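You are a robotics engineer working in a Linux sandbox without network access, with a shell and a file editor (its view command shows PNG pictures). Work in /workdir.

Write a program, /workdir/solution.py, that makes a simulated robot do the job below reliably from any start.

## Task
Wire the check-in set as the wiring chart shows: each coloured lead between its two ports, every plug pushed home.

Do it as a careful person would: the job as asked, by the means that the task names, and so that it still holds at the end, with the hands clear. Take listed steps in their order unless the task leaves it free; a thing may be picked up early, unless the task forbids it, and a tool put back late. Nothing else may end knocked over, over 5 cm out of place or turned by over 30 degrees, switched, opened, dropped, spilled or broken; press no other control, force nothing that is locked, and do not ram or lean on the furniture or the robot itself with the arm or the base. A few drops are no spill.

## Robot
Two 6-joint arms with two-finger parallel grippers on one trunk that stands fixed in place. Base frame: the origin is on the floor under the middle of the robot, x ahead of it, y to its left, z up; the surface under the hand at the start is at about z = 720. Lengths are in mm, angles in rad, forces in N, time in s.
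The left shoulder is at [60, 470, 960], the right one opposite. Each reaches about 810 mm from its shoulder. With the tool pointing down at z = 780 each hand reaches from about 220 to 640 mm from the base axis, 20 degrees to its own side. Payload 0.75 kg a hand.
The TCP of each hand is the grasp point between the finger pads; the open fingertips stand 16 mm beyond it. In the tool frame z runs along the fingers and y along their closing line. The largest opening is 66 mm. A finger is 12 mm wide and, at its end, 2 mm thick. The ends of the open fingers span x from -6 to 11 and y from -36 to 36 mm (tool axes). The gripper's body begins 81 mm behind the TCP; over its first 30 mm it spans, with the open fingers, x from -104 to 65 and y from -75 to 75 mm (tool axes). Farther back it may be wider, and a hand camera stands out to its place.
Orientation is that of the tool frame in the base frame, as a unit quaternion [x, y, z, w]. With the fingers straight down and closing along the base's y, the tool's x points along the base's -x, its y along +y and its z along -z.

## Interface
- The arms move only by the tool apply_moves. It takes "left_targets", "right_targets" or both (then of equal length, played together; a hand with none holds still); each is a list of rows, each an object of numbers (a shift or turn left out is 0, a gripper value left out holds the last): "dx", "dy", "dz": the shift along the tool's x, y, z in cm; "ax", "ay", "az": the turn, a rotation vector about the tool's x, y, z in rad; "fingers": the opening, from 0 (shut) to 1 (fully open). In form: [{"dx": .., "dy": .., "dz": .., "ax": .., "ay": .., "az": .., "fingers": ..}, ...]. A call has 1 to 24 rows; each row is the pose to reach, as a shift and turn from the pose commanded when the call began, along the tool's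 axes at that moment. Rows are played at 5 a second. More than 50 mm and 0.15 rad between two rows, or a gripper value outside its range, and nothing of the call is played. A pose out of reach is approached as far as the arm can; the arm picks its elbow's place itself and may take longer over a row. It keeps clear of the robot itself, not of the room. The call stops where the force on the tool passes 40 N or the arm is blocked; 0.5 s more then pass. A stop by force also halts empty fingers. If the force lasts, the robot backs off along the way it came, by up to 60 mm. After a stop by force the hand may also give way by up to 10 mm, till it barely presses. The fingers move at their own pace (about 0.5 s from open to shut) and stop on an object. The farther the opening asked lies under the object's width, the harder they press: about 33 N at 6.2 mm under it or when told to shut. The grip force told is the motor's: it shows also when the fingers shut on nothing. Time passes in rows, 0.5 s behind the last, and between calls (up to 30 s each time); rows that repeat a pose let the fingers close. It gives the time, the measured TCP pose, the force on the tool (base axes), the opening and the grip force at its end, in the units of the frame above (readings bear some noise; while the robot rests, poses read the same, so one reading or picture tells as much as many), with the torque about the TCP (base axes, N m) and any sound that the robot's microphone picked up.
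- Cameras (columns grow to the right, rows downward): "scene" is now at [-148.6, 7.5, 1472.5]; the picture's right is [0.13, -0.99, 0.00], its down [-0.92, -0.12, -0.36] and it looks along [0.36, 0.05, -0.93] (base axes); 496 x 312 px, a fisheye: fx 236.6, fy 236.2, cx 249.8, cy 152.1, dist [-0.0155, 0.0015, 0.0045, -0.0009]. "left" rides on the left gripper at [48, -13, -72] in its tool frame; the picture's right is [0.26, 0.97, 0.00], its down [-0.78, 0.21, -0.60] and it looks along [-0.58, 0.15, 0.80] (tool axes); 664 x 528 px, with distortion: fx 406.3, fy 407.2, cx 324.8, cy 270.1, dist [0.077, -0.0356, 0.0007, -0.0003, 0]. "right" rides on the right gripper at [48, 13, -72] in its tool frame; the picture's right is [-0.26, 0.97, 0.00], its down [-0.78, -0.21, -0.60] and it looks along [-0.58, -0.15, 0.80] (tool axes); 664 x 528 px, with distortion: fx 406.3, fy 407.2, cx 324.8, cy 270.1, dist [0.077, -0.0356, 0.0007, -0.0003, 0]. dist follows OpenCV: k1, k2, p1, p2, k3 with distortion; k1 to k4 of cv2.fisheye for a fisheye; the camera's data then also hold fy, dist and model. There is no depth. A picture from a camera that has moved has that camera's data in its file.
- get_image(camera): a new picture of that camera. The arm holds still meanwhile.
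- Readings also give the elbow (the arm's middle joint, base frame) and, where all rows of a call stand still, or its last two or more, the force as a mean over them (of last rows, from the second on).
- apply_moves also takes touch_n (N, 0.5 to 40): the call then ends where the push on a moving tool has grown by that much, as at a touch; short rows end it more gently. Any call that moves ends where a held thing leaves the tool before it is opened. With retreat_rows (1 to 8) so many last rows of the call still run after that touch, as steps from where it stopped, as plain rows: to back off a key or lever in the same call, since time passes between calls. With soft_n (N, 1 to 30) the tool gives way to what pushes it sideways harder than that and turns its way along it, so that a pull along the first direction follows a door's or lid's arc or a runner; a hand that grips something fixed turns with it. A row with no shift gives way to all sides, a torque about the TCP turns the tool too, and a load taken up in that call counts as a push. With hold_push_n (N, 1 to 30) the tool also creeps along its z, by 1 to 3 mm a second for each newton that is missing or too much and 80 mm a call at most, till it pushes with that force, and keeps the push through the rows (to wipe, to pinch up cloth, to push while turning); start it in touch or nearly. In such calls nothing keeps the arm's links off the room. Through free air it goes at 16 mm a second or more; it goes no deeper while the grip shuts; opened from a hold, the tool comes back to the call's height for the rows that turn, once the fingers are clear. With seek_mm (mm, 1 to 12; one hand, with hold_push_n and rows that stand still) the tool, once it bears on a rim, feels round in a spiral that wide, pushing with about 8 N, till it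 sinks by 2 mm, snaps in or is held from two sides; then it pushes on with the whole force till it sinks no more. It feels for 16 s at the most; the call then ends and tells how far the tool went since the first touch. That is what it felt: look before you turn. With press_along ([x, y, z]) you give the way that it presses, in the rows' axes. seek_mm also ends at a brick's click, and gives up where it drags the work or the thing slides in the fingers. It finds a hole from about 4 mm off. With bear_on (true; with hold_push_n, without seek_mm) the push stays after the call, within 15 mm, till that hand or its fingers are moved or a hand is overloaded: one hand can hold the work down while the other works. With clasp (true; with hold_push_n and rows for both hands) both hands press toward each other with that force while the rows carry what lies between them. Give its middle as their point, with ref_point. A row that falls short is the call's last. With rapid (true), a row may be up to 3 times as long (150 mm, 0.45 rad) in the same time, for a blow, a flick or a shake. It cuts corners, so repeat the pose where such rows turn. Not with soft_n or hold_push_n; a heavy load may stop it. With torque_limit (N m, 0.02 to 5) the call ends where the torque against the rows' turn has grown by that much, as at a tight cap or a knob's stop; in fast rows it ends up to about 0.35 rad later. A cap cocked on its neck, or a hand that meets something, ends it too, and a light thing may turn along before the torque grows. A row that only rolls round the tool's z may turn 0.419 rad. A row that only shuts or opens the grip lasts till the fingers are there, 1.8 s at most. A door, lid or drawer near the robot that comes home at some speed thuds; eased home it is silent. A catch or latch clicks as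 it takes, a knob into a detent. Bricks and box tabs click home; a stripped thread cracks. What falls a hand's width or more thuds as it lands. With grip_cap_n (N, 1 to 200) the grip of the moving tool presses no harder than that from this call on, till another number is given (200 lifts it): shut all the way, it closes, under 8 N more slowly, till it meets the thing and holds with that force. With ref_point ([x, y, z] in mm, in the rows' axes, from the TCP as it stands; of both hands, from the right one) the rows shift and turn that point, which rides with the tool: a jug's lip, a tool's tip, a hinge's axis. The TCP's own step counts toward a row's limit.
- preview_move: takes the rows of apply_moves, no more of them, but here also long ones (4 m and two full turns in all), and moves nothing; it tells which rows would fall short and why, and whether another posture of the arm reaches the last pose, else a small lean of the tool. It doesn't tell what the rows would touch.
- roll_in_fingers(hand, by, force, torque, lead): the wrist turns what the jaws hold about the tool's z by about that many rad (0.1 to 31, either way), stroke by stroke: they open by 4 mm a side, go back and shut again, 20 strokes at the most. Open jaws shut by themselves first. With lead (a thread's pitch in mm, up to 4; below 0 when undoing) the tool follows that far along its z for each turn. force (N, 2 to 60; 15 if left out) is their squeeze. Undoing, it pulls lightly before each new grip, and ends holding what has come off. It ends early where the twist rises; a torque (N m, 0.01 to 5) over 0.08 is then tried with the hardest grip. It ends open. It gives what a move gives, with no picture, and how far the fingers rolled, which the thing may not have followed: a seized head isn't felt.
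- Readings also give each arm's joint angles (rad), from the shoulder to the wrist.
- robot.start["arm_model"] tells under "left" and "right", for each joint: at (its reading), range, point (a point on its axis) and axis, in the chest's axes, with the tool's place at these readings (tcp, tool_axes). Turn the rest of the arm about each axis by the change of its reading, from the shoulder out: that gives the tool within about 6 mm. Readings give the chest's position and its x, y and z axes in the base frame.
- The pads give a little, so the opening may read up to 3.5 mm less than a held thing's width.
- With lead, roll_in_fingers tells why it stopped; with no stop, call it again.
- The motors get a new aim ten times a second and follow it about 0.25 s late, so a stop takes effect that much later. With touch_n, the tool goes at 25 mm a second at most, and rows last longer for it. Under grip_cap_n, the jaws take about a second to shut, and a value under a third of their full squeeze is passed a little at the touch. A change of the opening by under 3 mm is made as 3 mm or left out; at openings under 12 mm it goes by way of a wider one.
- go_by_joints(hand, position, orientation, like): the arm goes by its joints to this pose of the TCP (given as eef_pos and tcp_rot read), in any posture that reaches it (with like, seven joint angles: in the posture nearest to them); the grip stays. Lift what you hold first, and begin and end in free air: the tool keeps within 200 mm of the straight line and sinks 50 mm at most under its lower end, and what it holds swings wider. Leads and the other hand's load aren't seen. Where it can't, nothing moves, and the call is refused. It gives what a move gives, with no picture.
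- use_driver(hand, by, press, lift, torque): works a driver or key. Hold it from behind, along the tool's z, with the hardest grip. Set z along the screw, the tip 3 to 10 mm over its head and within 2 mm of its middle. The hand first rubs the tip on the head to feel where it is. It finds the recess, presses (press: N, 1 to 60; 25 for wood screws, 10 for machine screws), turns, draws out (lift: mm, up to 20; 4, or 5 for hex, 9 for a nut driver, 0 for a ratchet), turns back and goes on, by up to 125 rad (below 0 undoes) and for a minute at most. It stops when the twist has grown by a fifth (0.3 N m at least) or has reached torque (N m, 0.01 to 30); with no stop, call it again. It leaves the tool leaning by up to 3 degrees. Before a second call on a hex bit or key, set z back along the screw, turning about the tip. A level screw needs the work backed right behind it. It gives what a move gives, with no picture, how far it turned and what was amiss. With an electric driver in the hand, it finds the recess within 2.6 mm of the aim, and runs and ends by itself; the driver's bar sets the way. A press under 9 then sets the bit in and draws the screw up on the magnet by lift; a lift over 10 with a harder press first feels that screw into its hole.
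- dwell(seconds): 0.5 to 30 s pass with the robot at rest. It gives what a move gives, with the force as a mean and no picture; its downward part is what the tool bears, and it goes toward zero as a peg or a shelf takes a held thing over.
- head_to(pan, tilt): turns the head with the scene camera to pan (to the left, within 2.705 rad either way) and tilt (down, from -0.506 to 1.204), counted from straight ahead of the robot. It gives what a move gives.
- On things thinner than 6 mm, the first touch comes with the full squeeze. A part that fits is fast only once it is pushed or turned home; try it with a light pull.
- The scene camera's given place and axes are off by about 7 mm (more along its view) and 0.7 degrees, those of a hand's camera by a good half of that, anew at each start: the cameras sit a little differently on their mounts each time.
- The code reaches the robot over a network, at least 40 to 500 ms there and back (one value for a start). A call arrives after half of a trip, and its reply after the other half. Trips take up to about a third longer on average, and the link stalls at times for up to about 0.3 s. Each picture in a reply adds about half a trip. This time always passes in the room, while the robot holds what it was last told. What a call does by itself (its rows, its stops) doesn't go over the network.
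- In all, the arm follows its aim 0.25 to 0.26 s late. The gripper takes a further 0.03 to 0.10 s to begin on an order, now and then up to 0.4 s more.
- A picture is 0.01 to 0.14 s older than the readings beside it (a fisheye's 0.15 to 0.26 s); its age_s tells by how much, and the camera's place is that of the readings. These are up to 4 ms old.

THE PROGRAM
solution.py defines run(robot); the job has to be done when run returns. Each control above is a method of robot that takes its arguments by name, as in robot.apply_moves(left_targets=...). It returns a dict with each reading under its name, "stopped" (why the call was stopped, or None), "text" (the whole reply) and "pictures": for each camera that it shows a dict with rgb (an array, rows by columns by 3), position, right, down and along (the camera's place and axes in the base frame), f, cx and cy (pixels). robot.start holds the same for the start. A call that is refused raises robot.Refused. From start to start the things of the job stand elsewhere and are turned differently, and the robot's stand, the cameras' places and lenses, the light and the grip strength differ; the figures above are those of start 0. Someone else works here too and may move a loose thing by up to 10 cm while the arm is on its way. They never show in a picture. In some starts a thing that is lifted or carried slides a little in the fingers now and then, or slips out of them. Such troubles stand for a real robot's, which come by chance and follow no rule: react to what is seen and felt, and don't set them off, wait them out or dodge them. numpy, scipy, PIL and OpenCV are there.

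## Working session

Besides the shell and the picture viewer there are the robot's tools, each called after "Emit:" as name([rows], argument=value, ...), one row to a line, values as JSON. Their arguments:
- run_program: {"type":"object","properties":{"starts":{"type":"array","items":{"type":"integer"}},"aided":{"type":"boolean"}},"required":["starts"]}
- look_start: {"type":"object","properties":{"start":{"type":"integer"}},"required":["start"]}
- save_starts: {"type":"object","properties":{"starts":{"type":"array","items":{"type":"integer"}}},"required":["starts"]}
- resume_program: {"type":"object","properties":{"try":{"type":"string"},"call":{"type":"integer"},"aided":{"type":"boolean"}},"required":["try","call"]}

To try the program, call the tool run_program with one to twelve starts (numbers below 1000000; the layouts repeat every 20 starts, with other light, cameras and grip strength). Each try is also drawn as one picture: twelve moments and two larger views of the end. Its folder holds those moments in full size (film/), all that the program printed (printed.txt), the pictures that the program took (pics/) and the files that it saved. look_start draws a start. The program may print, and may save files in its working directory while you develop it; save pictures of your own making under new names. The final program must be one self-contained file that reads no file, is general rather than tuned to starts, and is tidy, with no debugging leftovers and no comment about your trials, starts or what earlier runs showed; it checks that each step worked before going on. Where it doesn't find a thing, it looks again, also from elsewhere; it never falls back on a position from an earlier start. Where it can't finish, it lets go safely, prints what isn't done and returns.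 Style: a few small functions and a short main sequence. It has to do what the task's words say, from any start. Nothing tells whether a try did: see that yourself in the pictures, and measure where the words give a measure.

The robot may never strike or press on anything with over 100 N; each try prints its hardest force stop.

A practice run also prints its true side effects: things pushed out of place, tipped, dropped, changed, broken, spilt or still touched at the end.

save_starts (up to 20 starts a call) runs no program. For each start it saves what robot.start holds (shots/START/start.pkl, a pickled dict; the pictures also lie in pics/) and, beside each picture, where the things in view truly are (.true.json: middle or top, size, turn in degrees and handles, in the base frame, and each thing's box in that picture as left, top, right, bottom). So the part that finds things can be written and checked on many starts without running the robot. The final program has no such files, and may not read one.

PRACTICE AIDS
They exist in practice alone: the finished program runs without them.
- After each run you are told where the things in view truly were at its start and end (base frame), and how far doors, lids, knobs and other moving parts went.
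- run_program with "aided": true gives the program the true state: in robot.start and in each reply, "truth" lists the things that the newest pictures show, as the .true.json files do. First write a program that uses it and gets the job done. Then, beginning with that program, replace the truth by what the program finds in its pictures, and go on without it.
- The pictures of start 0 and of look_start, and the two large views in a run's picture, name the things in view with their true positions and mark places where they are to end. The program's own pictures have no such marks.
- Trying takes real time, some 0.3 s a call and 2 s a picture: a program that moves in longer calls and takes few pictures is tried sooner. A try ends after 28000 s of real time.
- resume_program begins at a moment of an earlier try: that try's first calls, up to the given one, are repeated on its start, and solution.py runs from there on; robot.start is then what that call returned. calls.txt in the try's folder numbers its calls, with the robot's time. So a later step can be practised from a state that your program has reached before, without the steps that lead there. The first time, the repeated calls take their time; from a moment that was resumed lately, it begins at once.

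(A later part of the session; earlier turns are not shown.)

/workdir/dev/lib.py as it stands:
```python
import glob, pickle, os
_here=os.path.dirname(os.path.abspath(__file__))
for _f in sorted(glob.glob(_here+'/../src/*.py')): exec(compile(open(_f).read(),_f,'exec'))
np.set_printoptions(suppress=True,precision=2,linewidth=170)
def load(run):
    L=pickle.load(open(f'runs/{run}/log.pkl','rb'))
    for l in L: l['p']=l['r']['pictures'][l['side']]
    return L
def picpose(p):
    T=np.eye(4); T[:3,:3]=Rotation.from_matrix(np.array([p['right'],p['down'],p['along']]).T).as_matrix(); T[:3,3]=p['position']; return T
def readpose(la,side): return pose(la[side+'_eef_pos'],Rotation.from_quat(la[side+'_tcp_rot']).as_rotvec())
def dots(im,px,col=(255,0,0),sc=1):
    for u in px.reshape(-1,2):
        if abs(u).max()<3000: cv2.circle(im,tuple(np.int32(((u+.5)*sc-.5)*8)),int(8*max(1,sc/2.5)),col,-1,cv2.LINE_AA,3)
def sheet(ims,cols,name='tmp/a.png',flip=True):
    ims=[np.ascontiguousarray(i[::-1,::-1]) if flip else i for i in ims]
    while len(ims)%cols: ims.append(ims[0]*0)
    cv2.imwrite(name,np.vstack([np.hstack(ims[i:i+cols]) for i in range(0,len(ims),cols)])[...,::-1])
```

```bash
cd /workdir && cat src/h_hold.py
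```

```text
# ---------------------------------------------------------------- handling a plug

IN_HAND = np.array([1.5, 0.5, 1.0, 0.01, 0.04, 0.015])  # how far a held plug may be off its last pose
IN_PORT = (3, 0.5, 0.4, 0.02, 0.06, 0.08)  # how far a plug in a port may be off a guess
ENTERING = ((3, 0), (6, 0.5), (9, 1.5), (12, 2.5), (15, 3))  # pushes in N, forward and down
SEATING = ((12, 3), (13, 4.5), (15, 4), (18, 6), (18, 3), (22, 6), (27, 8), (33, 8), (40, 11))


def port_pose(port, depth=0.0):
    """A plug's pose on a port's axis; at depth 0 it is home."""
    return pose((depth, PORTS[port].y, PORT_Z))


def seated_bodies(arm, seated):
    return [body for port in seated for body in plug_bodies(PORTS[port].kind, inverse(arm.camera) @ port_pose(port))]


def look(arm, seated, held=()):
    """Take a picture, and correct the arm's place by the ports that it shows."""
    near, far = arm.fingers()
    view = arm.picture().without([near])
    arm.tracker.update(view.without([far, *held, *seated_bodies(arm, seated)]), arm.angles)
    return view


def look_at_table(arm, seated):
    return Table(look(arm, seated).without(arm.fingers() + seated_bodies(arm, seated)), arm.camera)


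def before_port(port):
    return hand_pose((-85, PORTS[port].y, 85), 0, np.radians(20))


def look_at_port(arm, port, seated):
    """The plug that sticks in a port, or None."""
    colour, kind = LEADS[port], PORTS[port].kind
    arm.move(before_port(port), opening=66, pace=35)
    view, plugs = look(arm, seated | {port}).without(arm.fingers()), []
    for depth, droop in ((0, 0), (-4, 0), (-4, -0.15)):
        guess = port_pose(port, depth) @ pose(turn=(0, droop, 0))
        fit = fit_plug(view, colour, kind, inverse(arm.camera) @ guess, IN_PORT, 12)
        plugs.append(Plug(colour, kind, nudged(guess, fit.step), fit.matched.mean()))
    plug = max(plugs, key=lambda plug: plug.quality)
    return plug if plug.quality > 0.5 else None


def grasp_pose(plug, pitch, height=0.0, along=0.0, across=0.0):
    """The tool's pose with the fingertips beside a plug, or so far off that place."""
    tool = footing(plug) @ hand_pose((0, 0, 0), 0, pitch)
    spot = apply(plug.pose, (11 - plug.kind.length, 0, -plug.kind.height / 2))
    tool[:3, 3] = spot + footing(plug)[:3, :3] @ (along, across, height) - tool[:3, :3] @ FINGER[2]
    return tool


def clear_of_boxes(tool):
    """Whether the gripper's body stays above the boxes; the printer is the tall one."""
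    face = apply(tool, [(x, y, -81) for x in np.linspace(-104, 65, 9) for y in (-75, 0, 75)])
    return all((face[:, 0] < -8) | (face[:, 2] > np.where(face[:, 1] > 225, 120, 90)))


class Slide:
    """Keeps a plug's tip on a line into the boxes while it goes forward. The joints keep the lag that
    they have and never turn back; the arm is so soft that a push is an aim far beyond the port."""

    def __init__(self, hold, axis):
        self.arm, self.tip, self.mouth = hold.arm, hold.tip, axis[:3, 3]
        self.turn = hold.tool_for(axis)[:3, :3]
        self.lag, self.drift = self.arm.aim - self.arm.angles, np.zeros(3)

    @property
    def place(self):
        """Where the tip is, from the line's mouth."""
        return apply(self.arm.tool, self.tip) - self.mouth

    def aim(self, depth):
        goal = pose(self.mouth + self.drift + (depth, 0, 0) - self.turn @ self.tip)
        goal[:3, :3] = self.turn
        return self.arm.tracker.angles_for(goal, self.arm.angles) + self.lag

    def advance(self, depth):
        self.drift[1:] -= 0.35 * self.place[1:]
        self.arm.play([self.aim(depth)] * 2)

    def press(self, forward, down):
        """Push and ease off again. The fingers hold above the plug's axis, so a straight push needs
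        a downward part; more of it if the plug has begun to rear up."""
        slopes = jacobian(lambda angles: apply(self.arm.tracker.tool(angles), self.tip), self.arm.angles)[1]
        force = (forward, 0, -down) - forward * self.place * (0, 0.05, 0.1)
        rest, strain = self.aim(self.place[0] + 1), slopes.T @ force / STIFFNESS
        shares = (0.7, 1, 1, 1, 1) if forward < 20 else (1, 1, 1)
        self.arm.play([rest + share * strain for share in (*shares, 3 / forward)], rapid=True)


class Hold:
    """A plug in an arm's fingers."""

    def __init__(self, arm, plug, seated):
        self.arm, self.colour, self.kind, self.seated = arm, plug.colour, plug.kind, seated
        upright = hand_pose((0, 0, 0))
        centred = vector(upright @ inverse(arm.tool) @ plug.pose) * [1, 0, 1, 0, 1, 0]  # as the fingers set it
        self.in_tool = inverse(upright) @ nudged(np.eye(4), centred)
        self.tip = apply(self.in_tool, (self.kind.nose_length, 0, 0))
        self.slide = None

    @property
    def pose(self):
        return self.arm.tool @ self.in_tool

    def lean(self):
        """How far the hand leans when the plug is level."""
        return np.arctan2(self.in_tool[2, 0], -self.in_tool[0, 0])

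    def tool_for(self, plug):
        """The tool's pose that puts the plug there, as far as the hand may lean."""
        excess = self.lean() - np.clip(self.lean(), 0, 0.7)
        return plug @ pose((0, 0, 20 * abs(excess)), (0, excess, 0)) @ inverse(self.in_tool)

    def gripped(self):
        return abs(self.arm.opening + 1.1 - self.kind.width) < 1.0

    def firm(self):
        """Whether the plug lies well enough in the fingers to be pushed."""
        along, _, up = apply(inverse(self.in_tool), FINGER[2])
        return self.gripped() and 4 - self.kind.length < along < -10 and up < -2.5 and 0.25 < self.lean() < 0.7

    def check(self, slack=1.0):
        """Look where the plug and the ports are; tells whether the plug is seen in the fingers."""
        in_camera = inverse(self.arm.tracker.mount) @ self.in_tool
        view = look(self.arm, self.seated, plug_bodies(self.kind, in_camera, 30))
        for spread, reach in ((slack, 12), (4, 36)):
            fit = fit_plug(view, self.colour, self.kind, in_camera, IN_HAND * [spread, 1, spread, 1, spread, 1], reach)
            if fit.matched.sum() > max(8, 0.65 * fit.seen.sum()):
                self.in_tool = nudged(self.in_tool, fit.step)
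                return self.gripped()
        return False

    def lift_to(self, goal):
        """Lift the plug over the other leads, to a place above the goal."""
        above = pose((min(0, -50 - goal[0, 3]), 0, 80 - goal[2, 3])) @ goal
        rise = pose((min(0, -50 - self.pose[0, 3]), 0, 80 - self.pose[2, 3])) @ self.arm.tool
        return self.arm.move(rise, self.tool_for(above), pace=18) and self.check(2)

    def line_up(self, axis):
        """Bring the tip to 20 mm before a mouth, going forward at the end."""
        return all(self.arm.move(self.tool_for(axis @ pose((-back - self.kind.nose_length, 0, 0))), pace=12)
                   and self.check() and self.firm() for back in (32, 20))

    def feel_tip(self, port):
        """One camera can't tell well how far off the plug is, so touch the plate above the hole with it."""
        axis = pose((0, 0, 5.5)) @ port_pose(port)
        if not self.line_up(axis):
            return False
        self.tip = apply(self.in_tool, (self.kind.nose_length, 0, 0))
        slide = Slide(self, axis)
        for depth in np.arange(-17, 4.1, 3):
            slide.advance(depth)
        slide.press(5, 0)
        if not (self.check() and self.firm()):
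            return False
        ray = apply(self.in_tool, (-self.kind.length / 2, 0, 0)) - self.arm.tracker.mount[:3, 3]
        tip = apply(self.in_tool, (self.kind.nose_length, 0, 0))
        error = apply(self.arm.tool, tip)[0]
        self.tip, self.felt = tip - ray * error / (self.arm.tool[0, :3] @ ray), self.in_tool
        return self.back_off() and abs(error) < 6

    def back_off(self):
        self.arm.play([self.arm.angles + self.arm.lag[:6]] * 2)
        return self.arm.move(pose((-12, 0, 0)) @ self.arm.tool, pace=4, free=False)

    def unmoved(self):
        """Whether the plug still lies in the fingers as when its tip was felt."""
        before, now = (apply(inverse(self.arm.tracker.mount) @ matrix, body_corners(self.kind))
                       for matrix in (self.felt, self.in_tool))
        return np.linalg.norm(unit(before) - unit(now), axis=1).max() < 0.01

    def enter(self, port):
        """Creep along the port's axis; tells whether the nose has gone into the hole."""
        if not (self.line_up(port_pose(port)) and self.unmoved()):
            return False
        self.slide = Slide(self, port_pose(port))
        for count, depth in enumerate(np.arange(-18, 3.1, 1.4)):
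            self.slide.advance(depth)
            if count in (4, 10) and not (self.check() and self.unmoved()):
                return False
        for push in ENTERING:
            self.slide.press(*push)
            if self.slide.place[0] > 2 or self.arm.snapped:
                return True
        self.back_off()
        return False

    def insert(self, port):
        """Carry the plug to a port and set its nose in."""
        self.arm.snapped = False
        if not self.lift_to(port_pose(port)):
            return False
        for _ in range(4):
            if not (self.check() and self.firm()):
                return False
            if self.feel_tip(port) and self.enter(port):
                return True
        return False

    def push_home(self):
        """Push harder and harder, until the plug snaps home or gives way in the fingers, and let go.
        Tells whether it snapped."""
        for push in SEATING:
            depth, _, rise = self.slide.place
            if self.arm.snapped or not self.gripped() or depth > self.kind.nose_length + 2.5 or abs(rise) > 3:
                break
            self.slide.press(*push)
        if self.arm.snapped and self.gripped():
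            self.slide.press(16, 3)  # the catch may take just short of the end
        self.arm.play([self.arm.angles + self.arm.lag[:6]] * 2)
        let_go(self.arm, self.kind)
        return self.arm.snapped

    def put_down(self, spot):
        goal = pose((*spot, self.kind.height / 2))
        if self.gripped():
            self.lift_to(goal)
            self.arm.move(self.tool_for(pose((0, 0, 15)) @ goal), pace=12)
            self.check()
            self.arm.move(self.tool_for(goal), pace=5, free=False)
        let_go(self.arm, self.kind)


def let_go(arm, kind):
    """Open the fingers and draw them up and back."""
    arm.grip(kind.width + 14)
    arm.move(pose((-8, 0, 25)) @ arm.tool, pose((-25, 0, 65)) @ arm.tool, pace=12)


def grasp(arm, plug, seated):
    """Shut the fingers on a plug. Gives the hold, or None."""
    hold = Hold(arm, plug, seated)
    arm.grip(0)
    if hold.gripped():
        return hold
    let_go(arm, plug.kind)
    return None


def survey(arm, plug, pitch, seated):
    """Look at a lying plug from close by; where cords seem to be near it, from its sides as well.
    Gives the plug and these cords, or None if it is gone."""
    tables, fits = [], []
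    for lean, along, across in ((pitch, -34, 0), (0.1, -20, 35), (0.1, -20, -35)):
        hover = grasp_pose(plug, lean, 52, along, across)
        if not arm.move(*([] if tables else [pose((0, 0, 50)) @ hover]), hover, opening=60):
            continue
        tables.append(look_at_table(arm, seated))
        fits.append(next((other for other in tables[-1].plugs(set(LEADS) - seated) if other[:2] == plug[:2]
                          and np.linalg.norm(middle(other) - middle(plug)) < 15), None))
        if any(fits):
            best = max(filter(None, fits), key=lambda fit: fit.quality)
            cords = cords_round([(table, fit or best) for table, fit in zip(tables, fits)])
            if room(cords, plug.kind, Landing(0, 0, 0, plug.kind.width + 16)) >= ROOMY:
                break
    return (best, cords) if any(fits) else None


def choose_landing(arm, plug, cords, pitch):
    """The best place within reach to come down, so that no other cord gets between the fingers."""
    for landing, _ in sorted(landings(plug.kind), key=lambda way: way[1] - room(cords, plug.kind, way[0])):
        tool = grasp_pose(plug, pitch, landing.height, landing.along, landing.across)
        if apply(tool, FINGER[1])[0] < -8 and clear_of_boxes(tool) and arm.ease(tool) > -0.08:
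            return landing
    return Landing(0, 0, 0, plug.kind.width + 9)


def refit(arm, plug, seated, spread):
    """The plug as a new picture shows it, if it shows it well."""
    fit = fit_plug(look(arm, seated), plug.colour, plug.kind, inverse(arm.camera) @ plug.pose,
                   (spread, spread, 0.7, 0.01, 0.01, 0.03 * spread), 7 * spread)
    return plug._replace(pose=nudged(plug.pose, fit.step)) if fit.matched.sum() > max(10, fit.seen.sum() / 2) else plug


def pick_up(arm, plug, pitch, seated):
    """Come down by a lying plug, looking again on the way, and take it. Gives the hold, or None."""
    found = survey(arm, plug, pitch, seated)
    if not found:
        return None
    plug, cords = found
    along, across, height, opening = choose_landing(arm, plug, cords, pitch)
    arm.move(grasp_pose(plug, pitch, 52, along, across), opening=opening, pace=12)
    goal = grasp_pose(plug, pitch, max(19, height), along, across)
    arm.move(goal, pace=8)
    arm.settle(goal, 1.2, 2)
    plug = refit(arm, plug, seated, 3)
    if along or height:
        arm.move(*(grasp_pose(plug, pitch, height - 1, along, side) for side in (across, 0)), pace=6, free=False)
        arm.grip(plug.kind.width + 14)
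    for hops in ((-2,), (4, -2), (4, -2)):
        arm.move(*(grasp_pose(plug, pitch, hop) for hop in hops), pace=6, free=False)
        plug = refit(arm, plug, seated, 2)
        goal = grasp_pose(plug, pitch, -2)
        if all(abs((arm.tool - goal)[:3, 3] @ footing(plug)[:3, :3]) < (2.2, 3, 3.8)):
            break
    hold = grasp(arm, plug, seated)
    if hold:
        arm.move(pose((-5, 0, 25)) @ goal, pace=8)
        hold.check()
    return hold


def take_in_port(arm, plug, port, pitch, seated):
    """Take hold of a plug that hangs part way in its port, ready to push it. Gives the hold, or None."""
    goal = grasp_pose(plug, pitch, -3)
    behind = pose((-10, 0, 0)) @ goal
    arm.move(pose((0, 0, 25)) @ behind, opening=plug.kind.width + 14)
    look(arm, seated | {port})
    arm.move(behind, goal, pace=5)
    hold = grasp(arm, plug, seated)
    if hold:
        arm.snapped = False
        hold.check()
        hold.tip = apply(inverse(arm.tool), (plug.pose[0, 3] + plug.kind.nose_length, PORTS[port].y, PORT_Z))
        hold.slide = Slide(hold, port_pose(port))
    return hold
```

```bash
cd /workdir && cat src/i_job.py dev/log.py dev/build.py dev/top.py
```

```text
# ---------------------------------------------------------------- the job

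PITCHES = np.radians([30, 25, 35, 20])  # how far the hand may lean back over a plug that it pushes
UPRIGHT = np.radians([10, 0])  # leans that only serve to move a plug on the table
VIEWS = ((-170, 120, 10), (-205, 180, -10), (-130, 120, -5))  # x, z and lean of the hand in a search
Step = namedtuple("Step", "cost plug port arm pitch direct")


def find_set(arm):
    """Calibrate an arm's camera, and find the ports with it."""
    y = 50 if arm.side == "left" else -120
    for shift, height, pitch in ((0, 0, 0), (50, 30, 0.2), (-50, -20, -0.2), (100, 0, 0.1)):
        arm.go((340, y + shift, 830 + height), pitch, opening=66)
        if arm.calibrate():
            break
    for shift, height, pitch in ((0, 0, 0.35), (60, 30, 0.25), (-60, -20, 0.45), (120, 20, 0.35), (-120, 20, 0.35)):
        arm.go((330, y + shift, 860 + height), pitch)
        if arm.tracker.acquire(arm.picture().without(arm.fingers()), arm.angles):
            return True
    return False


def threat(plug, port):
    """How near the lead from a port will hang to a lying plug: from 0 to 1, which is right over it."""
    y, far = (PORTS[name].y for name in (port, mate(port)))
    angle = np.linspace(0, 1.57, 40)
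    course = np.c_[-150 * np.sin(angle) - 30, (y + far + (y - far) * np.cos(angle) ** 0.6) / 2]
    return max(0.0, 1 - np.linalg.norm(course - middle(plug)[:2], axis=1).min() / 40)


def mate(port):
    return next(other for other in CHART[LEADS[port]] if other != port)


class Job:
    def __init__(self, robot):
        self.arms = Arm(robot, "left"), Arm(robot, "right")
        self.active = None
        self.seated, self.tries = set(), Counter()
        self.plugs, self.taken = [], np.zeros(Table.GRID.shape[:2], np.uint8)
        for arm in self.arms:
            arm.park()

    def use(self, arm):
        """Give an arm the room in front of the set."""
        if self.active not in (None, arm):
            self.active.park()
        self.active = arm
        return arm

    def arm_for(self, tool):
        return self.use(max(self.arms, key=lambda arm: min(arm.ease(tool), 0.05) + 0.03 * (arm is self.active)))

    def open_ports(self):
        return [port for port in LEADS if port not in self.seated]

    def search(self):
        """Find the loose plugs; where some are missing, look again from elsewhere."""
        ports, found = self.open_ports(), []
        self.taken[:] = 0
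        sway = 37 * sum(self.tries.values()) % 60 - 30
        for round_, (x, z, lean) in enumerate(VIEWS):
            places = [y for y in np.arange(-380, 300, 110) + sway + 45 * round_
                      if y < 320 and (round_ or any(abs(y - PORTS[port].y) < 140 for port in ports))]
            for y in places[::-1] if self.active is self.arms[0] else places:
                tool = hand_pose((x, y, z), 0, np.radians(lean))
                arm = self.arm_for(tool)
                arm.move(tool, opening=66, pace=35)
                table = look_at_table(arm, self.seated)
                self.taken |= table.from_above(table.leads)
                found += table.plugs(ports)
            self.plugs = distinct(found)
            if len(self.pairs()) == len(ports):
                break

    def pairs(self):
        """The loose plugs, each with the port that it goes to."""
        pairs = []
        for colour, kind in {plug[:2] for plug in self.plugs}:
            ports = [port for port in self.open_ports() if (LEADS[port], PORTS[port].kind) == (colour, kind)]
            plugs = [plug for plug in self.plugs if plug[:2] == (colour, kind)][:len(ports)]
            ways = [[(middle(plug)[1] - PORTS[port].y) ** 2 for port in ports] for plug in plugs]
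            pairs += [(plugs[a], ports[b]) for a, b in zip(*linear_sum_assignment(ways))]
        return pairs

    def steps(self, plug, port):
        """The ways to put a plug into its port, or else to lay it in a better place. Those are
        cheapest that hang no cord over a loose plug, and that finish a lead."""
        covers = sum(threat(other, port) for other in self.plugs if other is not plug)
        at_risk = max((threat(plug, other) for other in self.open_ports() if other != port), default=0)
        cost = 40 * self.tries[port] - 25 * at_risk - 35 * (mate(port) in self.seated)
        for arm, pitch in product(self.arms, np.r_[PITCHES, UPRIGHT]):
            grasp = grasp_pose(plug, pitch)
            ease = arm.ease(grasp) if clear_of_boxes(grasp) else -1
            if ease < 0:
                continue
            at_port = arm.ease(port_pose(port) @ inverse(plug.pose) @ grasp) if pitch in PITCHES else -1
            price = cost + 10 * abs(pitch - PITCHES[0]) - 60 * min(ease, 0.1)
            if at_port > 0:
                yield Step(price + 100 * covers - 60 * min(at_port, 0.1), plug, port, arm, pitch, True)
                yield Step(price + 180 - 100 * at_risk, plug, port, arm, pitch, False)
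            else:
                yield Step(price + 50 * covers + 15, plug, port, arm, pitch, False)

    def free_spot(self, hold, plug, port):
        """A place on the table near a port, within reach and away from the leads."""
        taken, corner = np.sign(self.taken), Table.GRID[0, 0, :2]
        ends = apply(plug.pose, [(0, 0, 0), (-90, 0, 0)])[:, :2] - corner
        cv2.line(taken, *np.int32(ends[:, ::-1]).tolist(), 0, 28)
        free, spots = cv2.distanceTransform(1 - taken, cv2.DIST_L2, 5), []
        for x, y in product(range(-100, -40, 15), range(-110, 111, 10)):
            laid = plug._replace(pose=pose((x, PORTS[port].y + y, plug.kind.height / 2)))
            row, column = np.int32(middle(laid)[:2] - corner)
            space = min(free[row - 15:row + 15, column].min(), 25)
            at_risk = max(threat(laid, other) for other in LEADS if other != port)
            spots.append((0.15 * abs(y) - 0.1 * x - space + 40 * at_risk, laid.pose))
        for _, spot in sorted(spots, key=lambda entry: entry[0]):
            tool = hold.tool_for(spot)
            if clear_of_boxes(tool) and hold.arm.ease(tool) > 0:
                return spot[:2, 3]
        return hold.pose[:2, 3]

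    def review(self, arm, port, snapped):
        """Look whether a port's plug is home. If it hangs part way out, take it anew and push."""
        self.seated.discard(port)
        for _ in range(3):
            plug = look_at_port(arm, port, self.seated)
            if plug is None:
                return
            if plug.pose[0, 3] > (-2.6 if snapped else -1.2):
                self.seated.add(port)
                return
            pitch = max(PITCHES, key=lambda lean: min(arm.ease(grasp_pose(plug, lean)), 0.03))
            hold = take_in_port(arm, plug, port, pitch, self.seated)
            snapped |= bool(hold) and hold.push_home()

    def review_all(self, ports):
        for port in sorted(ports, key=lambda port: PORTS[port].y, reverse=self.active is self.arms[0]):
            self.review(self.arm_for(before_port(port)), port, port in self.seated)

    def advance(self):
        """Seat one more plug, or make way for one."""
        self.search()
        steps = [step for pair in self.pairs() for step in self.steps(*pair)]
        if not steps:
            self.tries[None] += 3
            self.review_all(self.open_ports())
            return
        _, plug, port, arm, pitch, direct = min(steps, key=lambda step: step.cost)
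        self.tries[port] += 1
        hold = pick_up(self.use(arm), plug, pitch, self.seated)
        if hold and direct and hold.insert(port):
            self.review(arm, port, hold.push_home())
        elif hold:
            hold.put_down(self.free_spot(hold, plug, port))


def run(robot):
    job = Job(robot)
    if all(find_set(job.use(arm)) for arm in job.arms):
        while job.open_ports() and sum(job.tries.values()) < 30:
            job.advance()
            if not job.open_ports():
                job.review_all(LEADS)
    job.use(None)
    print(f"Not plugged in: {', '.join(job.open_ports())}" if job.open_ports() else "All leads are plugged in.")
import pickle, traceback, time as _time
np.set_printoptions(suppress=True,precision=1,linewidth=200)
LOG=[]; CALLS=[]; TXT=open('log.txt','w'); ST=dict(k=-1,n=0,truth=None,t=0)
NAMES={USB_C:'C',USB_A:'A',LAN:'LAN',DC:'DC'}
def say(*a): print(f"[{ST['n']}]",*a,file=TXT,flush=True)
def deg(M):
    v=vector(M); return np.r_[v[:3],np.degrees(v[3:])]
class Spy:
    def __init__(s,r): s.r=r; s.start=r.start
    def __getattr__(s,k):
        f=getattr(s.r,k)
        if k=='Refused': return f
        def g(**kw):
            out=f(**kw); ST['n']+=1; ST['k']+=k=='get_image'; ST['t']=out.get('time_s',ST['t'])
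            if out.get('truth'): ST['truth']=out['truth']
            ex=[l for l in out['text'].split('\n') if not l.startswith(('left_','right_','chest','head','time','left joints','right joints','stops so far'))] if k!='get_image' or out['text']!='taken' else []
            if ex: say('   REPLY',' | '.join(ex)[:330])
            return out
        return g
def wrap(owner,name,after):
    f=owner[name] if isinstance(owner,dict) else getattr(owner,name)
    def g(*a,**k):
        n=ST['n']; r=f(*a,**k); after(r,n,*a,**k); return r
    if isinstance(owner,dict): owner[name]=g
    else: setattr(owner,name,g)
G=globals()
def a_play(r,n,arm,aims,opening=None,**o):
    CALLS.append(dict(n=ST['n'],side=arm.side,aims=np.array(aims),q=arm.angles.copy(),lag=arm.lag.copy(),force=arm.force,tool=arm.tool,stopped=arm.stopped))
wrap(Arm,'play',a_play)
def a_update(r,n,tr,view,angles): ST['m']=r
wrap(Tracker,'update',a_update)
def a_look(r,n,arm,seated,held=()):
    LOG.append(dict(n=ST['n'],k=ST['k'],side=arm.side,tool=arm.tool,mount=arm.tracker.mount,opening=arm.opening,seated=set(seated),truth=ST['truth'],m=ST['m'],angles=arm.angles,aim=arm.aim,force=arm.force,state=arm.tracker.state,fits=[]))
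wrap(G,'look',a_look)
def a_fit(r,n,view,colour,kind,c,spread,reach):
    ST['fit']=(int(r.matched.sum()),int(r.seen.sum()))
    if spread is not LYING: LOG[-1]['fits'].append((colour,tuple(kind),nudged(c,r.step),ST['fit']))
wrap(G,'fit_plug',a_fit)
def a_check(r,n,h,slack=1):
    arm=h.arm; v=deg(h.pose@pose((h.kind.nose_length,0,0))); p=min(PORTS.values(),key=lambda p:abs(p.y-v[1])); v[1]-=p.y; v[2]-=PORT_Z
    LOG[-1]['held']=h.in_tool
    say('  nose',v,'in',deg(hand_pose((0,0,0),0,ST['pitch'])@h.in_tool),ST['fit'],len(LOG[-1]['fits']),'m',ST['m'],r,h.firm(),'w',arm.opening,truth_x(h))
wrap(Hold,'check',a_check)
def truth_x(h):
    T=[t for t in ST['truth'] or [] if t['name']==h.colour+' plug']
    if not T: return ''
    b=h.arm.tracker.base(h.arm.tracker.state); o=np.array([481 if b[0,3]<506 else 531,-50 if b[1,3]>-75 else -100,720])
    c=apply(h.pose,[(h.kind.nose_length-h.kind.length-10)/2,0,0]); t=min(T,key=lambda t:np.linalg.norm(t['centre']-o-c))
    return f"truth {t['centre']-o} est {c} tilt {t['tilt']}"
def a_feel(r,n,h,port):
    d=h.arm.tool[:3,:3]@(h.tip-apply(h.in_tool,(h.kind.nose_length,0,0))); say('FELT',port,r,d); ST['pushes'].append(f"f{d[0]:.1f}" if r else 'nofeel')
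wrap(Hold,'feel_tip',a_feel)
def a_enter(r,n,h,port):
    say('ENTER',port,r); ST['pushes'].append(f"in@{ST.get('F')}" if r else f"NOIN@{ST.get('F')}")
wrap(Hold,'enter',a_enter)
def a_push(r,n,h):
    e=ST['e']; say('PUSHED',h.arm.snapped); ST['pushes'].append(f"{'ok' if h.arm.snapped else 'NO'}@{ST.get('F0') if h.arm.snapped else ST.get('F')}{'s'*sum(bool(c['stopped']) for c in CALLS if c['n']>n)}/{e[0]-h.kind.nose_length:.1f},{e[2]:.1f}")
wrap(Hold,'push_home',a_push)
def a_adv(r,n,s,depth):
    e=s.place; ST['F']=0; CALLS[-1].update(e=e,depth=depth,drift=s.drift.copy())
    if depth>-5: say('   creep',round(depth,1),e,s.drift[1:])
wrap(Slide,'advance',a_adv)
def a_press(r,n,s,force,down):
    e=ST['e']=s.place; ST['F0']=ST.get('F'); ST['F']=force; CALLS[-1].update(e=e,F=force,down=down,drift=s.drift.copy(),mouth=s.mouth); say('   press',force,down,e,np.degrees(Rotation.from_matrix(s.arm.tool[:3,:3]@s.turn.T).as_rotvec()),s.arm.opening)
wrap(Slide,'press',a_press)
def a_meas(r,n,arm,port,seated):
    v=deg(inverse(port_pose(port))@r.pose) if r else None; say('MEASURE',port,v,r and round(r.quality,2)); ST['pushes'].append(f"x{v[0]:.1f}" if r else 'xNONE')
wrap(G,'look_at_port',a_meas)
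wrap(G,'take_in_port',lambda r,n,*a:(say('RETAKE',r is not None),ST['pushes'].append('retake' if r else 'noretake')))
wrap(Hold,'put_down',lambda r,n,h,spot: (say('PUT',spot),ST['pushes'].append('put')))
def a_search(r,n,job):
    say('SEARCH from',n,[(p.colour[0]+NAMES[p.kind],deg(p.pose)[[0,1,5]].round().astype(int).tolist(),round(float(p.quality),2)) for p in job.plugs])
    if len(job.pairs())<len(job.open_ports()): ST['pushes'].append(f'missing{len(job.open_ports())-len(job.pairs())}')
wrap(Job,'search',a_search)
def a_land(r,n,arm,plug,cords,pitch):
    say('LAND',r,len(cords),room(cords,plug.kind,r)); LOG[-1].update(cords=cords,plug=tuple(plug[:1])+(tuple(plug.kind),plug.pose),landing=tuple(r))
    if r[:3]!=(0,0,0) or room(cords,plug.kind,r)<ROOMY: ST['pushes'].append(f"L({r[0]:.0f},{r[1]},{r[2]:.0f},{r[3]:.0f})r{room(cords,plug.kind,r):.0f}")
wrap(G,'choose_landing',a_land)
wrap(G,'refit',lambda r,n,arm,plug,seated,spread: say('  refit',ST['fit'],deg(inverse(plug.pose)@r.pose),'tips',apply(inverse(footing(r))@arm.tool,FINGER[2])))
def a_rev(r,n,job,ports):
    if ports is LEADS: print('review',*ST['pushes'][ST['shown']:],flush=True)
wrap(Job,'review_all',a_rev)
_pick=pick_up
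def pick_up(arm,plug,pitch,seated,*a):
    ST['pitch']=pitch; ST['what']=f"[{ST['n']}] {arm.side[0]}{np.degrees(pitch):.0f} {plug.colour[0]}{NAMES[plug.kind]} {deg(plug.pose)[[0,1,5]].round().astype(int).tolist()}"
    say('PICK',ST['what']); r=_pick(arm,plug,pitch,seated,*a); say('PICKED',r is not None,arm.opening,ST['fit'])
    if r is None: ST['pushes'].append('nopick')
    return r
_adv=Job.advance
def advance(job):
    ST['pushes']=[]; ST['what']='-'; s=set(job.seated); _adv(job); ST['shown']=len(ST['pushes']); print(ST['what'],*ST['pushes'],*(job.seated-s)); say('DONE',ST['what'],*ST['pushes'],*(job.seated-s))
Job.advance=advance
wrap(Arm,'calibrate',lambda r,n,arm: say('CAL',arm.side,r))
wrap(Tracker,'acquire',lambda r,n,tr,v,a: say('ACQ',r,tr.state[:3]))
_run=run
def run(robot):
    try: _run(Spy(robot))
    except Exception: traceback.print_exc(file=TXT); print(traceback.format_exc()[-600:])
    finally:
        print('calls',ST['n'],'t',ST['t'],'cpu',round(_time.process_time())); pickle.dump(LOG,open('log.pkl','wb')); pickle.dump(CALLS,open('calls.pkl','wb')); TXT.close()
import sys,glob
s=''.join(open(f).read() for f in sorted(glob.glob('/workdir/src/*.py')))
for t in sys.argv[1:]: s+='\n\n'+open(t).read()
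open('/workdir/solution.py','w').write(s); print(len(s.splitlines()),'lines')
import sys,re; sys.path.insert(0,'dev')
from v import *
# top.py run cols scale [idx...] : mosaic from above of each search
def mosaic(run,L,ns,sc=1.0,x0=-300,x1=20,y0=-450,y1=430):
    X,Y=np.meshgrid(np.arange(x1,x0,-1/sc),np.arange(y1,y0,-1/sc),indexing='ij'); G=np.stack([X,Y,0*X+4],-1)
    out=np.zeros(X.shape+(3,),np.uint8); best=np.full(X.shape,1e9)
    for n in ns:
        l=L[n]; v,p=getview(run,l); cam=l['tool']@l['mount']; v=v.without(finger_bodies(l['mount'],l['opening']))
        px=v.project(apply(inverse(cam),G)).astype(np.float32)
        ok=cv2.remap(v.clear,px,None,cv2.INTER_NEAREST)>0
        d=np.where(ok,np.hypot(Y-cam[1,3],0.3*(X-cam[0,3]))/cam[2,3],1e9); m=d<best
        out[m]=cv2.remap(p['rgb'],px,None,cv2.INTER_LINEAR)[m]; best=np.minimum(best,d)
    for q in PORTS.values(): cv2.circle(out,(int((y1-q.y)*sc),int(x1*sc)),3,(255,0,255),-1)
    return out
if __name__=='__main__':
    run=sys.argv[1]; L=getlog(run); cols=int(sys.argv[2]); sc=float(sys.argv[3]); ims=[]
    S=[(int(m[2]),int(m[1])) for m in (re.match(r'\[(\d+)\] SEARCH from (\d+)',l) for l in open(f'runs/{run}/log.txt')) if m]
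    for k,(a,b) in enumerate(S):
        if len(sys.argv)>4 and str(k) not in sys.argv[4:]: continue
        im=mosaic(run,L,[n for n in L if a<n<=b],sc); cv2.putText(im,f"{k}: {b}",(5,18),0,.6,(0,255,255),2); ims.append(im)
    sheet(ims,cols,flip=False)
```

```bash
cd /workdir && ls runs | tr '\n' ' '; echo; cat dev/v.py; ls shots | tr '\n' ' '; ls dev
```

```text
002_start1 003_start0 004_start0 004_start1 004_start14 004_start6 004_start7 005_start0 005_start1 006_start0 007_start0 008_start0 009_start0 010_start0 011_start0 011_start1 011_start2 011_start3 012_start2 013_start2 014_start0 014_start1 014_start2 014_start3 015_start1 015_start3 016_start10 016_start11 016_start12 016_start13 016_start14 016_start15 016_start4 016_start5 016_start6 016_start7 016_start8 016_start9 
import sys; sys.path.insert(0,'dev')
from lib import *
import json
def getview(run,l):
    names=sorted([f[:-4] for f in glob.glob(f'runs/{run}/pics/*.png') if not os.path.basename(f).startswith('000')],key=lambda f:int(os.path.basename(f).split('_')[0]))
    b=names[l['k']] if 'k' in l else names[[int(x.split()[0]) for x in open(f'runs/{run}/calls.txt') if 'get_image' in x].index(l['n'])]; p=json.load(open(b+'.json')); p['rgb']=np.ascontiguousarray(cv2.imread(b+'.png')[...,::-1]); return View(p),p
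def getlog(run): return {l['n']:l for l in pickle.load(open(f'runs/{run}/log.pkl','rb'))}
if __name__=='__main__':
    # v.py run cols scale size idx...
    run=sys.argv[1]; L=getlog(run); cols=int(sys.argv[2]); sc=float(sys.argv[3]); sz=int(sys.argv[4]); ims=[]
    for i in map(int,sys.argv[5:]):
        l=L[min(k for k in L if k>=i)]; v,p=getview(run,l); cam=l['tool']@l['mount']
        im=cv2.resize(p['rgb'],None,fx=sc,fy=sc,interpolation=cv2.INTER_CUBIC)
        if not os.environ.get('RAW'):
            near=apply(inverse(cam),PORT_EDGES[:,0]); dots(im,v.project(near[near[:,2]>30]),(255,0,255),sc)
            for col,k,c,m in l['fits'][-1:]: dots(im,v.project(apply(c,outline(Kind(*k),c)[:,0])),(255,255,0),sc)
        if sz:
            u=v.project(apply(inverse(l['mount']),[-10,0,16])); im=cv2.getRectSubPix(im,(int(sz*sc),int(sz*sc)),tuple(u*sc))
        im=np.ascontiguousarray(im[::-1,::-1]); cv2.putText(im,f"{l['n']}",(5,18),0,.6,(0,255,255),2); ims.append(im)
    sheet(ims,cols,flip=False)
0 1 10 11 12 13 14 15 16 17 18 19 2 3 4 5 6 7 8 9 ba0.py
ba1.py
ba2.py
ba3.py
ba4.py
base0.py
build.py
col.py
col2.py
common.py
crop.py
det0.py
e1.py
e2.py
e3.py
e4.py
ed.py
err.py
fing.py
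fing2.py
fing3.py
fk.py
geo.py
hys.py
ins.py
kin0.py
kp.py
kp2.py
lib.py
log.py
mont.py
mont2.py
mont3.py
mosaic.py
push.py
rect.py
replay.py
rig.py
show.py
t1.py
t10.py
t11.py
t12.py
t13.py
t14.py
t2.py
t3.py
t4.py
t5.py
t6.py
t7.py
t8.py
t9.py
top.py
tr.py
tru.py
v.py
vcalls.py
vlog.py
vm.py
x1.py
```

```bash
cd /workdir && for r in runs/016*; do echo "== $r"; cat $r/printed.txt | cut -c1-170; done | head -190
```

```text
== runs/016_start10
[54] l30 gA [-115, 90, -27] f0.8 in@6 ok@13/1.2,-0.9 x-0.3 USB 1
[132] l30 gC [-54, 210, -7] f0.1 in@9 ok@13/0.5,-0.6 x-0.0 PRINTER
[210] l30 oC [-55, 17, 7] f0.1 in@15 ok@15s/0.7,-0.2 x-0.6 KEY WRITER
[285] r30 oA [-36, -113, -42] L(39,-12,0,0)r5 f0.9 in@6 ok@13/1.2,-0.4 x0.1 USB 2
[366] r30 rDC [-72, -207, -15] f1.5 in@6 ok@18/1.5,-1.1 x-0.2 DC IN
[455] r20 rDC [-106, -338, -43] f-1.2 in@6 ok@12s/0.2,1.1 x-0.0 POWER
[523] r30 bLAN [-120, 78, 41] L(0,0,18,0)r5 f0.8 in@3 ok@13/1.2,-0.2 x0.2 LAN 2
[597] r30 bLAN [-90, -153, 2] f0.5 in@3 ok@13/1.5,-0.5 x0.2 DOOR LOCKS
review x-0.0 x0.0 x-0.1 x0.1 x0.2 x-0.2 x-0.5 x-0.3
All leads are plugged in.
calls 676 t 833.6 cpu 49
== runs/016_start11
[27] r30 oA [-72, 41, 18] f0.9 in@6 ok@15/1.4,-0.8 x0.3 USB 2
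[104] l30 oC [-112, 167, 13] f-0.1 in@15 ok@18/0.7,-0.3 x-0.6 KEY WRITER
[186] r30 bLAN [-14, -55, -6] L(-42,0,0,14)r5 nopick
[223] l30 gC [-55, 230, 4] nofeel f-0.6 in@6 ok@12/0.8,-0.6 x-0.1 PRINTER
[318] l30 gA [-44, 95, -17] f0.7 in@3 ok@15/1.6,-1.0 x-0.1 USB 1
[394] r35 rDC [-116, -116, 24] f1.7 in@6 ok@13/2.9,0.2 x0.1 DC IN
[467] r35 rDC [-60, -241, -6] L(39,-6,0,0)r5 put
[504] r20 bLAN [-29, -186, -6] nopick
[519] r20 rDC [-54, -311, -31] f-1.1 in@3 ok@12s/-0.4,0.9 x-0.4 POWER
[588] r30 bLAN [-13, -39, -2] L(-42,0,0,14)r5 f0.9 in@3 ok@15/1.1,-0.4 x0.4 LAN 2
[663] r20 bLAN [-29, -186, -6] f0.3 NOIN@5 f1.1 in@3 ok@13s/0.7,-0.3 x-0.1 DOOR LOCKS
review x0.1 x0.1 x-0.6 x-0.0 x0.2 x0.2 x-0.4 x-0.2
All leads are plugged in.
calls 762 t 862.9 cpu 55
== runs/016_start12
[41] r30 bLAN [-52, -41, -15] put
[80] r35 bLAN [-17, 90, 30] L(0,0,0,32)r0 f0.6 in@3 ok@13s/1.3,-0.4 x0.0 LAN 2
[157] l30 gC [-112, 342, 29] f-0.4 in@6 ok@12/0.8,-0.4 x0.1 PRINTER
[235] l30 gA [-48, 226, 29] f0.5 in@6 ok@15/1.3,-0.5 x0.1 USB 1
[315] l30 oC [-79, 155, 5] f-0.3 NOIN@15 f-0.4 in@12 ok@13/0.9,-0.4 x0.5 KEY WRITER
[439] r35 oA [-80, -46, -21] L(39,0,0,0)r5 f1.1 in@6 ok@18s/1.3,-0.6 x0.1 USB 2
[522] r35 rDC [-71, -221, 19] L(39,0,0,0)r5 f1.7 in@6 ok@13s/1.7,-1.1 x-0.3 DC IN
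[601] r25 rDC [-28, -347, -36] f0.7 in@6 ok@13s/1.2,-0.2 x-0.2 POWER
[668] r30 bLAN [-62, -175, -21] f0.4 in@3 ok@13s/0.9,-0.0 x-0.4 DOOR LOCKS
review x-0.3 x-0.3 x-0.6 x-0.4 x-0.1 x-0.1 x0.8 x-0.2
All leads are plugged in.
calls 748 t 973.0 cpu 51
== runs/016_start13
[26] l30 oC [-8, 32, -28] f0.1 in@12 ok@15/0.5,-0.3 x0.7 KEY WRITER
[109] r30 oA [-96, -90, -45] f1.4 NOIN@5 f1.0 in@6 ok@13/1.1,-0.8 x-0.9 USB 2
[211] l30 gA [-74, 117, -3] f1.1 NOIN@15 f1.3 in@6 ok@13/1.2,-1.1 x-0.2 USB 1
[334] l30 gC [-65, 251, 9] f0.4 in@9 ok@12/0.6,-0.7 x-0.0 PRINTER
[408] r30 bLAN [-31, -26, 2] f0.6 in@3 ok@12s/1.5,-0.1 x-0.5 LAN 2
[479] r20 bLAN [-13, -158, 7] f0.6 in@3 ok@13s/1.2,-0.7 x0.1 DOOR LOCKS
   ~^^^^^^^^
  File "solution.py", line 676, in play
    self.read(self.robot.apply_moves(**{f"{self.side}_targets": rows}, rapid=rapid))
              ~~~~~~~~~~~~~~~~~~~~~~^^^^^^^^^^^^^^^^^^^^^^^^^^^^^^^^^^^^^^^^^^^^^^^
  File "solution.py", line 1287, in g
    out=f(**kw); ST['n']+=1; ST['k']+=k=='get_image'; ST['t']=out.get('time_s',ST['t'])
           ~~~~~~~~~~~~^^
Refused: row 1 steps farther than a row can; nothing moved

calls 553 t 825.4 cpu 40
== runs/016_start14
[26] l30 oC [-75, 46, 8] f0.3 in@12 ok@13/1.0,-0.4 x-0.1 KEY WRITER
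[105] r30 oA [-53, -77, -36] f0.9 in@6 ok@15/1.0,-0.8 x-0.4 USB 2
[184] r30 rDC [-71, -230, -14] f1.7 in@6 ok@15/1.8,-0.7 x-0.2 DC IN
[263] r20 rDC [-102, -362, -49] f0.9 in@6 ok@12s/1.1,-1.0 x-0.3 POWER
[338] r30 bLAN [-63, -19, -9] f1.1 in@3 ok@13/1.3,-0.8 x-0.5 LAN 2
[414] r30 bLAN [-94, -148, -12] f-0.4 in@3 ok@12/0.3,0.2 x0.1 DOOR LOCKS
[484] l30 gA [-39, 114, 30] f1.2 in@6 ok@18/1.4,-1.5 x-0.5 USB 1
[553] l30 gC [-102, 230, 25] f0.4 in@9 ok@12s/0.6,-0.4 x-0.2 PRINTER
review x-0.7 x-0.0 x-0.7 x-0.4 x-0.3 x-0.4 x-0.1 x-0.3
All leads are plugged in.
calls 634 t 942.1 cpu 40
== runs/016_start15
[26] l25 gA [-107, 185, -28] f0.6 in@6 ok@18/1.1,-0.5 x-0.3 USB 1
[105] l30 gC [-42, 306, 25] f-0.4 in@9 ok@13/0.9,-0.5 x-0.1 PRINTER
[199] r20 oC [-120, 42, 36] put
[233] r30 oA [-40, -71, -19] f0.8 in@6 ok@15/1.9,-1.3 x0.3 USB 2
[312] r30 rDC [-34, -222, -22] L(39,-12,0,0)r5 nopick
[351] r30 bLAN [-77, -21, -10] f0.8 in@3 ok@13/1.0,-1.0 x0.6 LAN 2
[428] l30 oC [-71, 159, 12] f0.0 NOIN@15 f0.0 NOIN@0 f-0.0 in@12 ok@18/0.8,-0.7 x0.2 KEY WRITER
[584] r10 bLAN [-102, -150, -10] put
[611] r30 rDC [-82, -344, -21] put
[638] r30 rDC [-56, -216, -24] L(39,0,0,0)r5 f1.5 in@6 ok@15/1.4,-1.0 x0.1 DC IN
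[718] r35 bLAN [-54, -170, -1] f0.7 in@3 ok@13s/0.9,-1.0 x-2.6 retake NO@40ssssss/-1.0,0.2 x-2.4 DOOR LOCKS
[803] r20 rDC [-55, -309, -29] f1.8 NOIN@5 put
[849] r20 rDC [-53, -288, -21] f1.4 in@6 ok@12s/1.3,-1.1 x0.4 POWER
review x0.5 x0.4 x-0.5 x0.2 x0.1 x0.0 x0.1 x-0.7
All leads are plugged in.
calls 927 t 1074.6 cpu 64
== runs/016_start4
[41] r30 rDC [-21, -197, -5] L(-42,0,0,14)r5 put
[88] r30 oA [-107, -48, -9] L(8,0,0,33)r5 f1.0 in@9 ok@13/1.2,-0.7 x-0.0 USB 2
[191] l10 oC [-87, 82, -21] put
[225] l30 gA [-103, 191, -1] f1.0 in@6 ok@15/1.2,-0.7 x-1.4 USB 1
[303] l30 gC [-99, 327, 41] f0.4 in@9 ok@13/0.9,-0.6 x-0.7 PRINTER
[382] r30 bLAN [-77, -146, -26] f0.2 in@3 ok@13s/1.6,-0.5 x-0.1 DOOR LOCKS
[459] r30 bLAN [-17, -24, 0] L(-42,0,0,14)r5 nopick
[496] r20 rDC [-33, -331, -30] f1.0 in@6 ok@12s/1.3,-0.5 x-0.3 POWER
[568] l30 oC [-54, 147, -1] f0.3 in@15 ok@15/1.0,-0.5 x-0.8 KEY WRITER
[638] r30 bLAN [-13, -3, 5] L(-42,0,0,14)r5 f1.3 in@3 ok@15/1.3,-0.7 x-0.1 LAN 2
[715] r20 rDC [-55, -84, 34] f1.8 in@6 ok@15s/1.4,-1.2 x-0.4 DC IN
review x-0.4 x-0.1 x-0.3 x0.1 x0.0 x-0.3 x-1.6 x-0.6
All leads are plugged in.
calls 797 t 1107.0 cpu 65
== runs/016_start5
[42] l30 oC [-66, 31, -20] f-0.3 in@15 ok@13/0.9,-0.3 x-0.2 KEY WRITER
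[121] r30 oA [-76, -86, -38] L(39,0,0,0)r5 f1.0 in@6 NO@15/-1.3,-3.0 x-3.1 retake ok@15/-0.7,-1.0 x-1.1 USB 2
[234] r30 rDC [-10, -229, -34] f1.7 in@6 ok@13/1.6,-1.2 x0.1 DC IN
[311] r20 rDC [-86, -338, -42] f0.3 in@6 ok@13s/0.8,-0.8 x-0.4 POWER
[399] l30 gA [-75, 96, 12] f1.0 in@9 ok@13/1.1,-0.6 x-0.4 USB 1
[474] l30 gC [-112, 228, 18] f-0.5 in@9 ok@13/1.3,-0.7 x-0.6 PRINTER
[546] r30 bLAN [-60, -35, -6] f0.8 in@3 ok@13/1.2,-0.3 x0.3 LAN 2
[614] r30 bLAN [-75, -166, -6] f-0.2 in@3 ok@13s/1.5,-0.4 x-0.1 DOOR LOCKS
review x-0.3 x-0.4 x0.1 x-0.2 x-1.2 x-0.1 x-0.4 x-0.6
All leads are plugged in.
calls 692 t 816.2 cpu 49
== runs/016_start6
[46] l30 oC [-39, 121, -33] f-0.3 in@9 ok@13/1.2,-0.2 x0.9 KEY WRITER
[151] r30 oA [-112, 11, -34] missing1 L(39,-6,0,0)r5 nopick
[201] r30 bLAN [-58, 42, -10] f0.2 in@3 ok@13/1.6,-0.4 x-0.2 LAN 2
[277] l35 gA [-10, 268, 0] L(-42,0,0,14)r5 nopick
[339] r30 oA [-146, 28, -42] missing1 f1.3 in@9 ok@13s/1.0,-0.9 x-0.2 USB 2
[437] r20 rDC [-13, -339, 2] L(-16,0,0,29)r4 f0.9 in@6 ok@13s/1.6,-1.0 x-0.2 POWER
[548] r25 rDC [-18, -209, -6] missing1 L(-42,0,0,14)r5 f0.9 in@3 ok@13s/1.4,-1.0 x-0.4 DC IN
[648] r30 bLAN [-76, -125, 2] L(24,0,0,25)r5 f0.2 in@3 ok@13s/1.2,-0.6 x-0.2 DOOR LOCKS
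[726] l35 gC [-12, 401, 2] put
[762] l30 gC [-54, 288, -5] f0.0 in@6 ok@12/1.6,-0.8 x-0.9 PRINTER
[832] l35 gA [-16, 253, 31] L(12,0,0,33)r5 f1.4 in@6 ok@15/2.0,-0.8 x-0.9 USB 1
review x-0.9 x-0.3 x-0.9 x-0.0 x0.1 x-0.7 x-0.4 x-0.3
All leads are plugged in.
calls 924 t 1420.4 cpu 77
== runs/016_start7
[42] l30 oC [-53, 73, 2] f-0.4 in@12 ok@13s/0.5,-0.4 x-0.1 KEY WRITER
[148] r30 oA [-49, -61, -17] missing1 f0.6 in@6 ok@13/1.1,-0.5 x-0.2 USB 2
[246] l35 gA [-87, 241, -13] f0.8 in@12 ok@13/1.2,-1.0 x-0.1 USB 1
[325] l30 gC [-60, 369, 47] L(-4,0,0,30)r5 f-1.0 in@6 ok@12/0.8,-0.1 x-0.3 PRINTER
[403] r30 rDC [-24, -111, 7] f0.9 in@6 ok@18/1.8,-1.2 x0.3 DC IN
[478] r20 rDC [-9, -244, -1] L(-42,0,0,14)r5 nopick
[510] r30 bLAN [-68, -153, -34] put
[544] r30 bLAN [-14, 2, -22] L(-42,0,0,14)r5 nopick
[572] r20 rDC [-8, -238, -3] L(-42,0,0,14)r5 f0.2 NOIN@5 f0.5 in@6 ok@13s/1.5,-1.0 x0.3 POWER
[671] r30 bLAN [-60, -195, -45] f-0.2 in@6 ok@13/0.2,-0.0 x0.1 DOOR LOCKS
- missing1 xNONE
- missing1 xNONE
- missing1 xNONE
[844] r30 bLAN [-14, 56, 1] L(0,0,0,32)r0 nopick
[869] l0 bLAN [-45, 75, -141] nopick
[882] r30 bLAN [-28, 90, 42] L(0,0,0,32)r0 put
[915] r30 bLAN [-53, -43, 4] f0.7 in@3 ok@15/1.3,-1.0 x0.3 LAN 2
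review x0.1 x0.1 x-0.1 x0.5 x-4.2 retake NO@33ssssss/6.5,2.7 x0.3 xNONE x0.0 x0.0
[1016] l30 gA [-10, 115, -10] L(-42,0,0,14)r5 f0.5 in@9 ok@22s/1.3,-1.1 x-0.2 USB 1
review x0.0 x-0.1 x-0.1 x-0.2 x0.6 x-0.3 x-0.7 x0.1
All leads are plugged in.
calls 1111 t 1268.3 cpu 83
== runs/016_start8
[42] l30 oC [-55, 46, 20] f-0.1 in@6 ok@13/1.4,-0.1 x0.2 KEY WRITER
[120] r30 oA [-10, -81, -15] f1.0 in@6 ok@15/1.1,-0.9 x0.1 USB 2
[198] r30 bLAN [-75, 86, -7] L(20,0,0,32)r5 f1.1 in@3 ok@15/0.8,-0.5 x0.2 LAN 2
[283] r30 rDC [-75, -199, 1] f1.1 in@6 ok@15/1.5,-1.0 x-0.5 DC IN
[363] r25 bLAN [-106, 46, 50] L(24,0,0,32)r5 f0.5 in@9 ok@22sssss/1.5,-0.0 x-1.1 DOOR LOCKS
[451] r20 rDC [-71, -335, -36] f1.0 in@3 ok@12s/1.7,-1.3 x-0.4 POWER
[534] l30 gA [-66, 124, 5] f1.2 in@6 ok@13/1.4,-1.0 x-0.6 USB 1
[601] l30 gC [-77, 257, 14] f-0.2 in@9 ok@12/0.6,-0.7 x-0.4 PRINTER
review x-0.8 x-2.3 x-0.5 x-1.2 x-0.4 x-1.1 x-1.0 x0.1
All leads are plugged in.
calls 681 t 1125.8 cpu 47
== runs/016_start9
[42] l30 oA [-48, 94, -13] f1.4 in@9 ok@18/1.0,-1.0 x-0.8 USB 2
[123] l30 gA [-101, 193, -10] f0.9 in@6 ok@13/1.2,-0.7 x-0.4 USB 1
[204] l30 oC [-15, 226, 8] f0.1 in@12 ok@12/0.9,-0.5 x-0.6 KEY WRITER
[281] l30 gC [-74, 331, 44] f0.3 in@9 ok@12s/0.2,-0.5 x-0.3 PRINTER
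[355] r20 rDC [-49, -218, -7] f0.7 in@9 ok@12s/0.7,-0.5 x-0.4 POWER
[426] r20 rDC [-32, -83, 23] f1.8 in@6 ok@13/1.8,-1.1 x-0.1 DC IN
[497] r30 bLAN [-33, -31, -32] f0.5 in@3 ok@18/1.2,-1.1 x-0.2 LAN 2
[567] r30 bLAN [-120, -166, -33] f-0.1 in@3 ok@12s/0.3,-0.3 x-0.2 DOOR LOCKS
review x-0.4 x-0.1 x-0.5 x-0.5 x-0.3 x-0.3 x-0.3 x-0.2
All leads are plugged in.
calls 645 t 762.3 cpu 44
```

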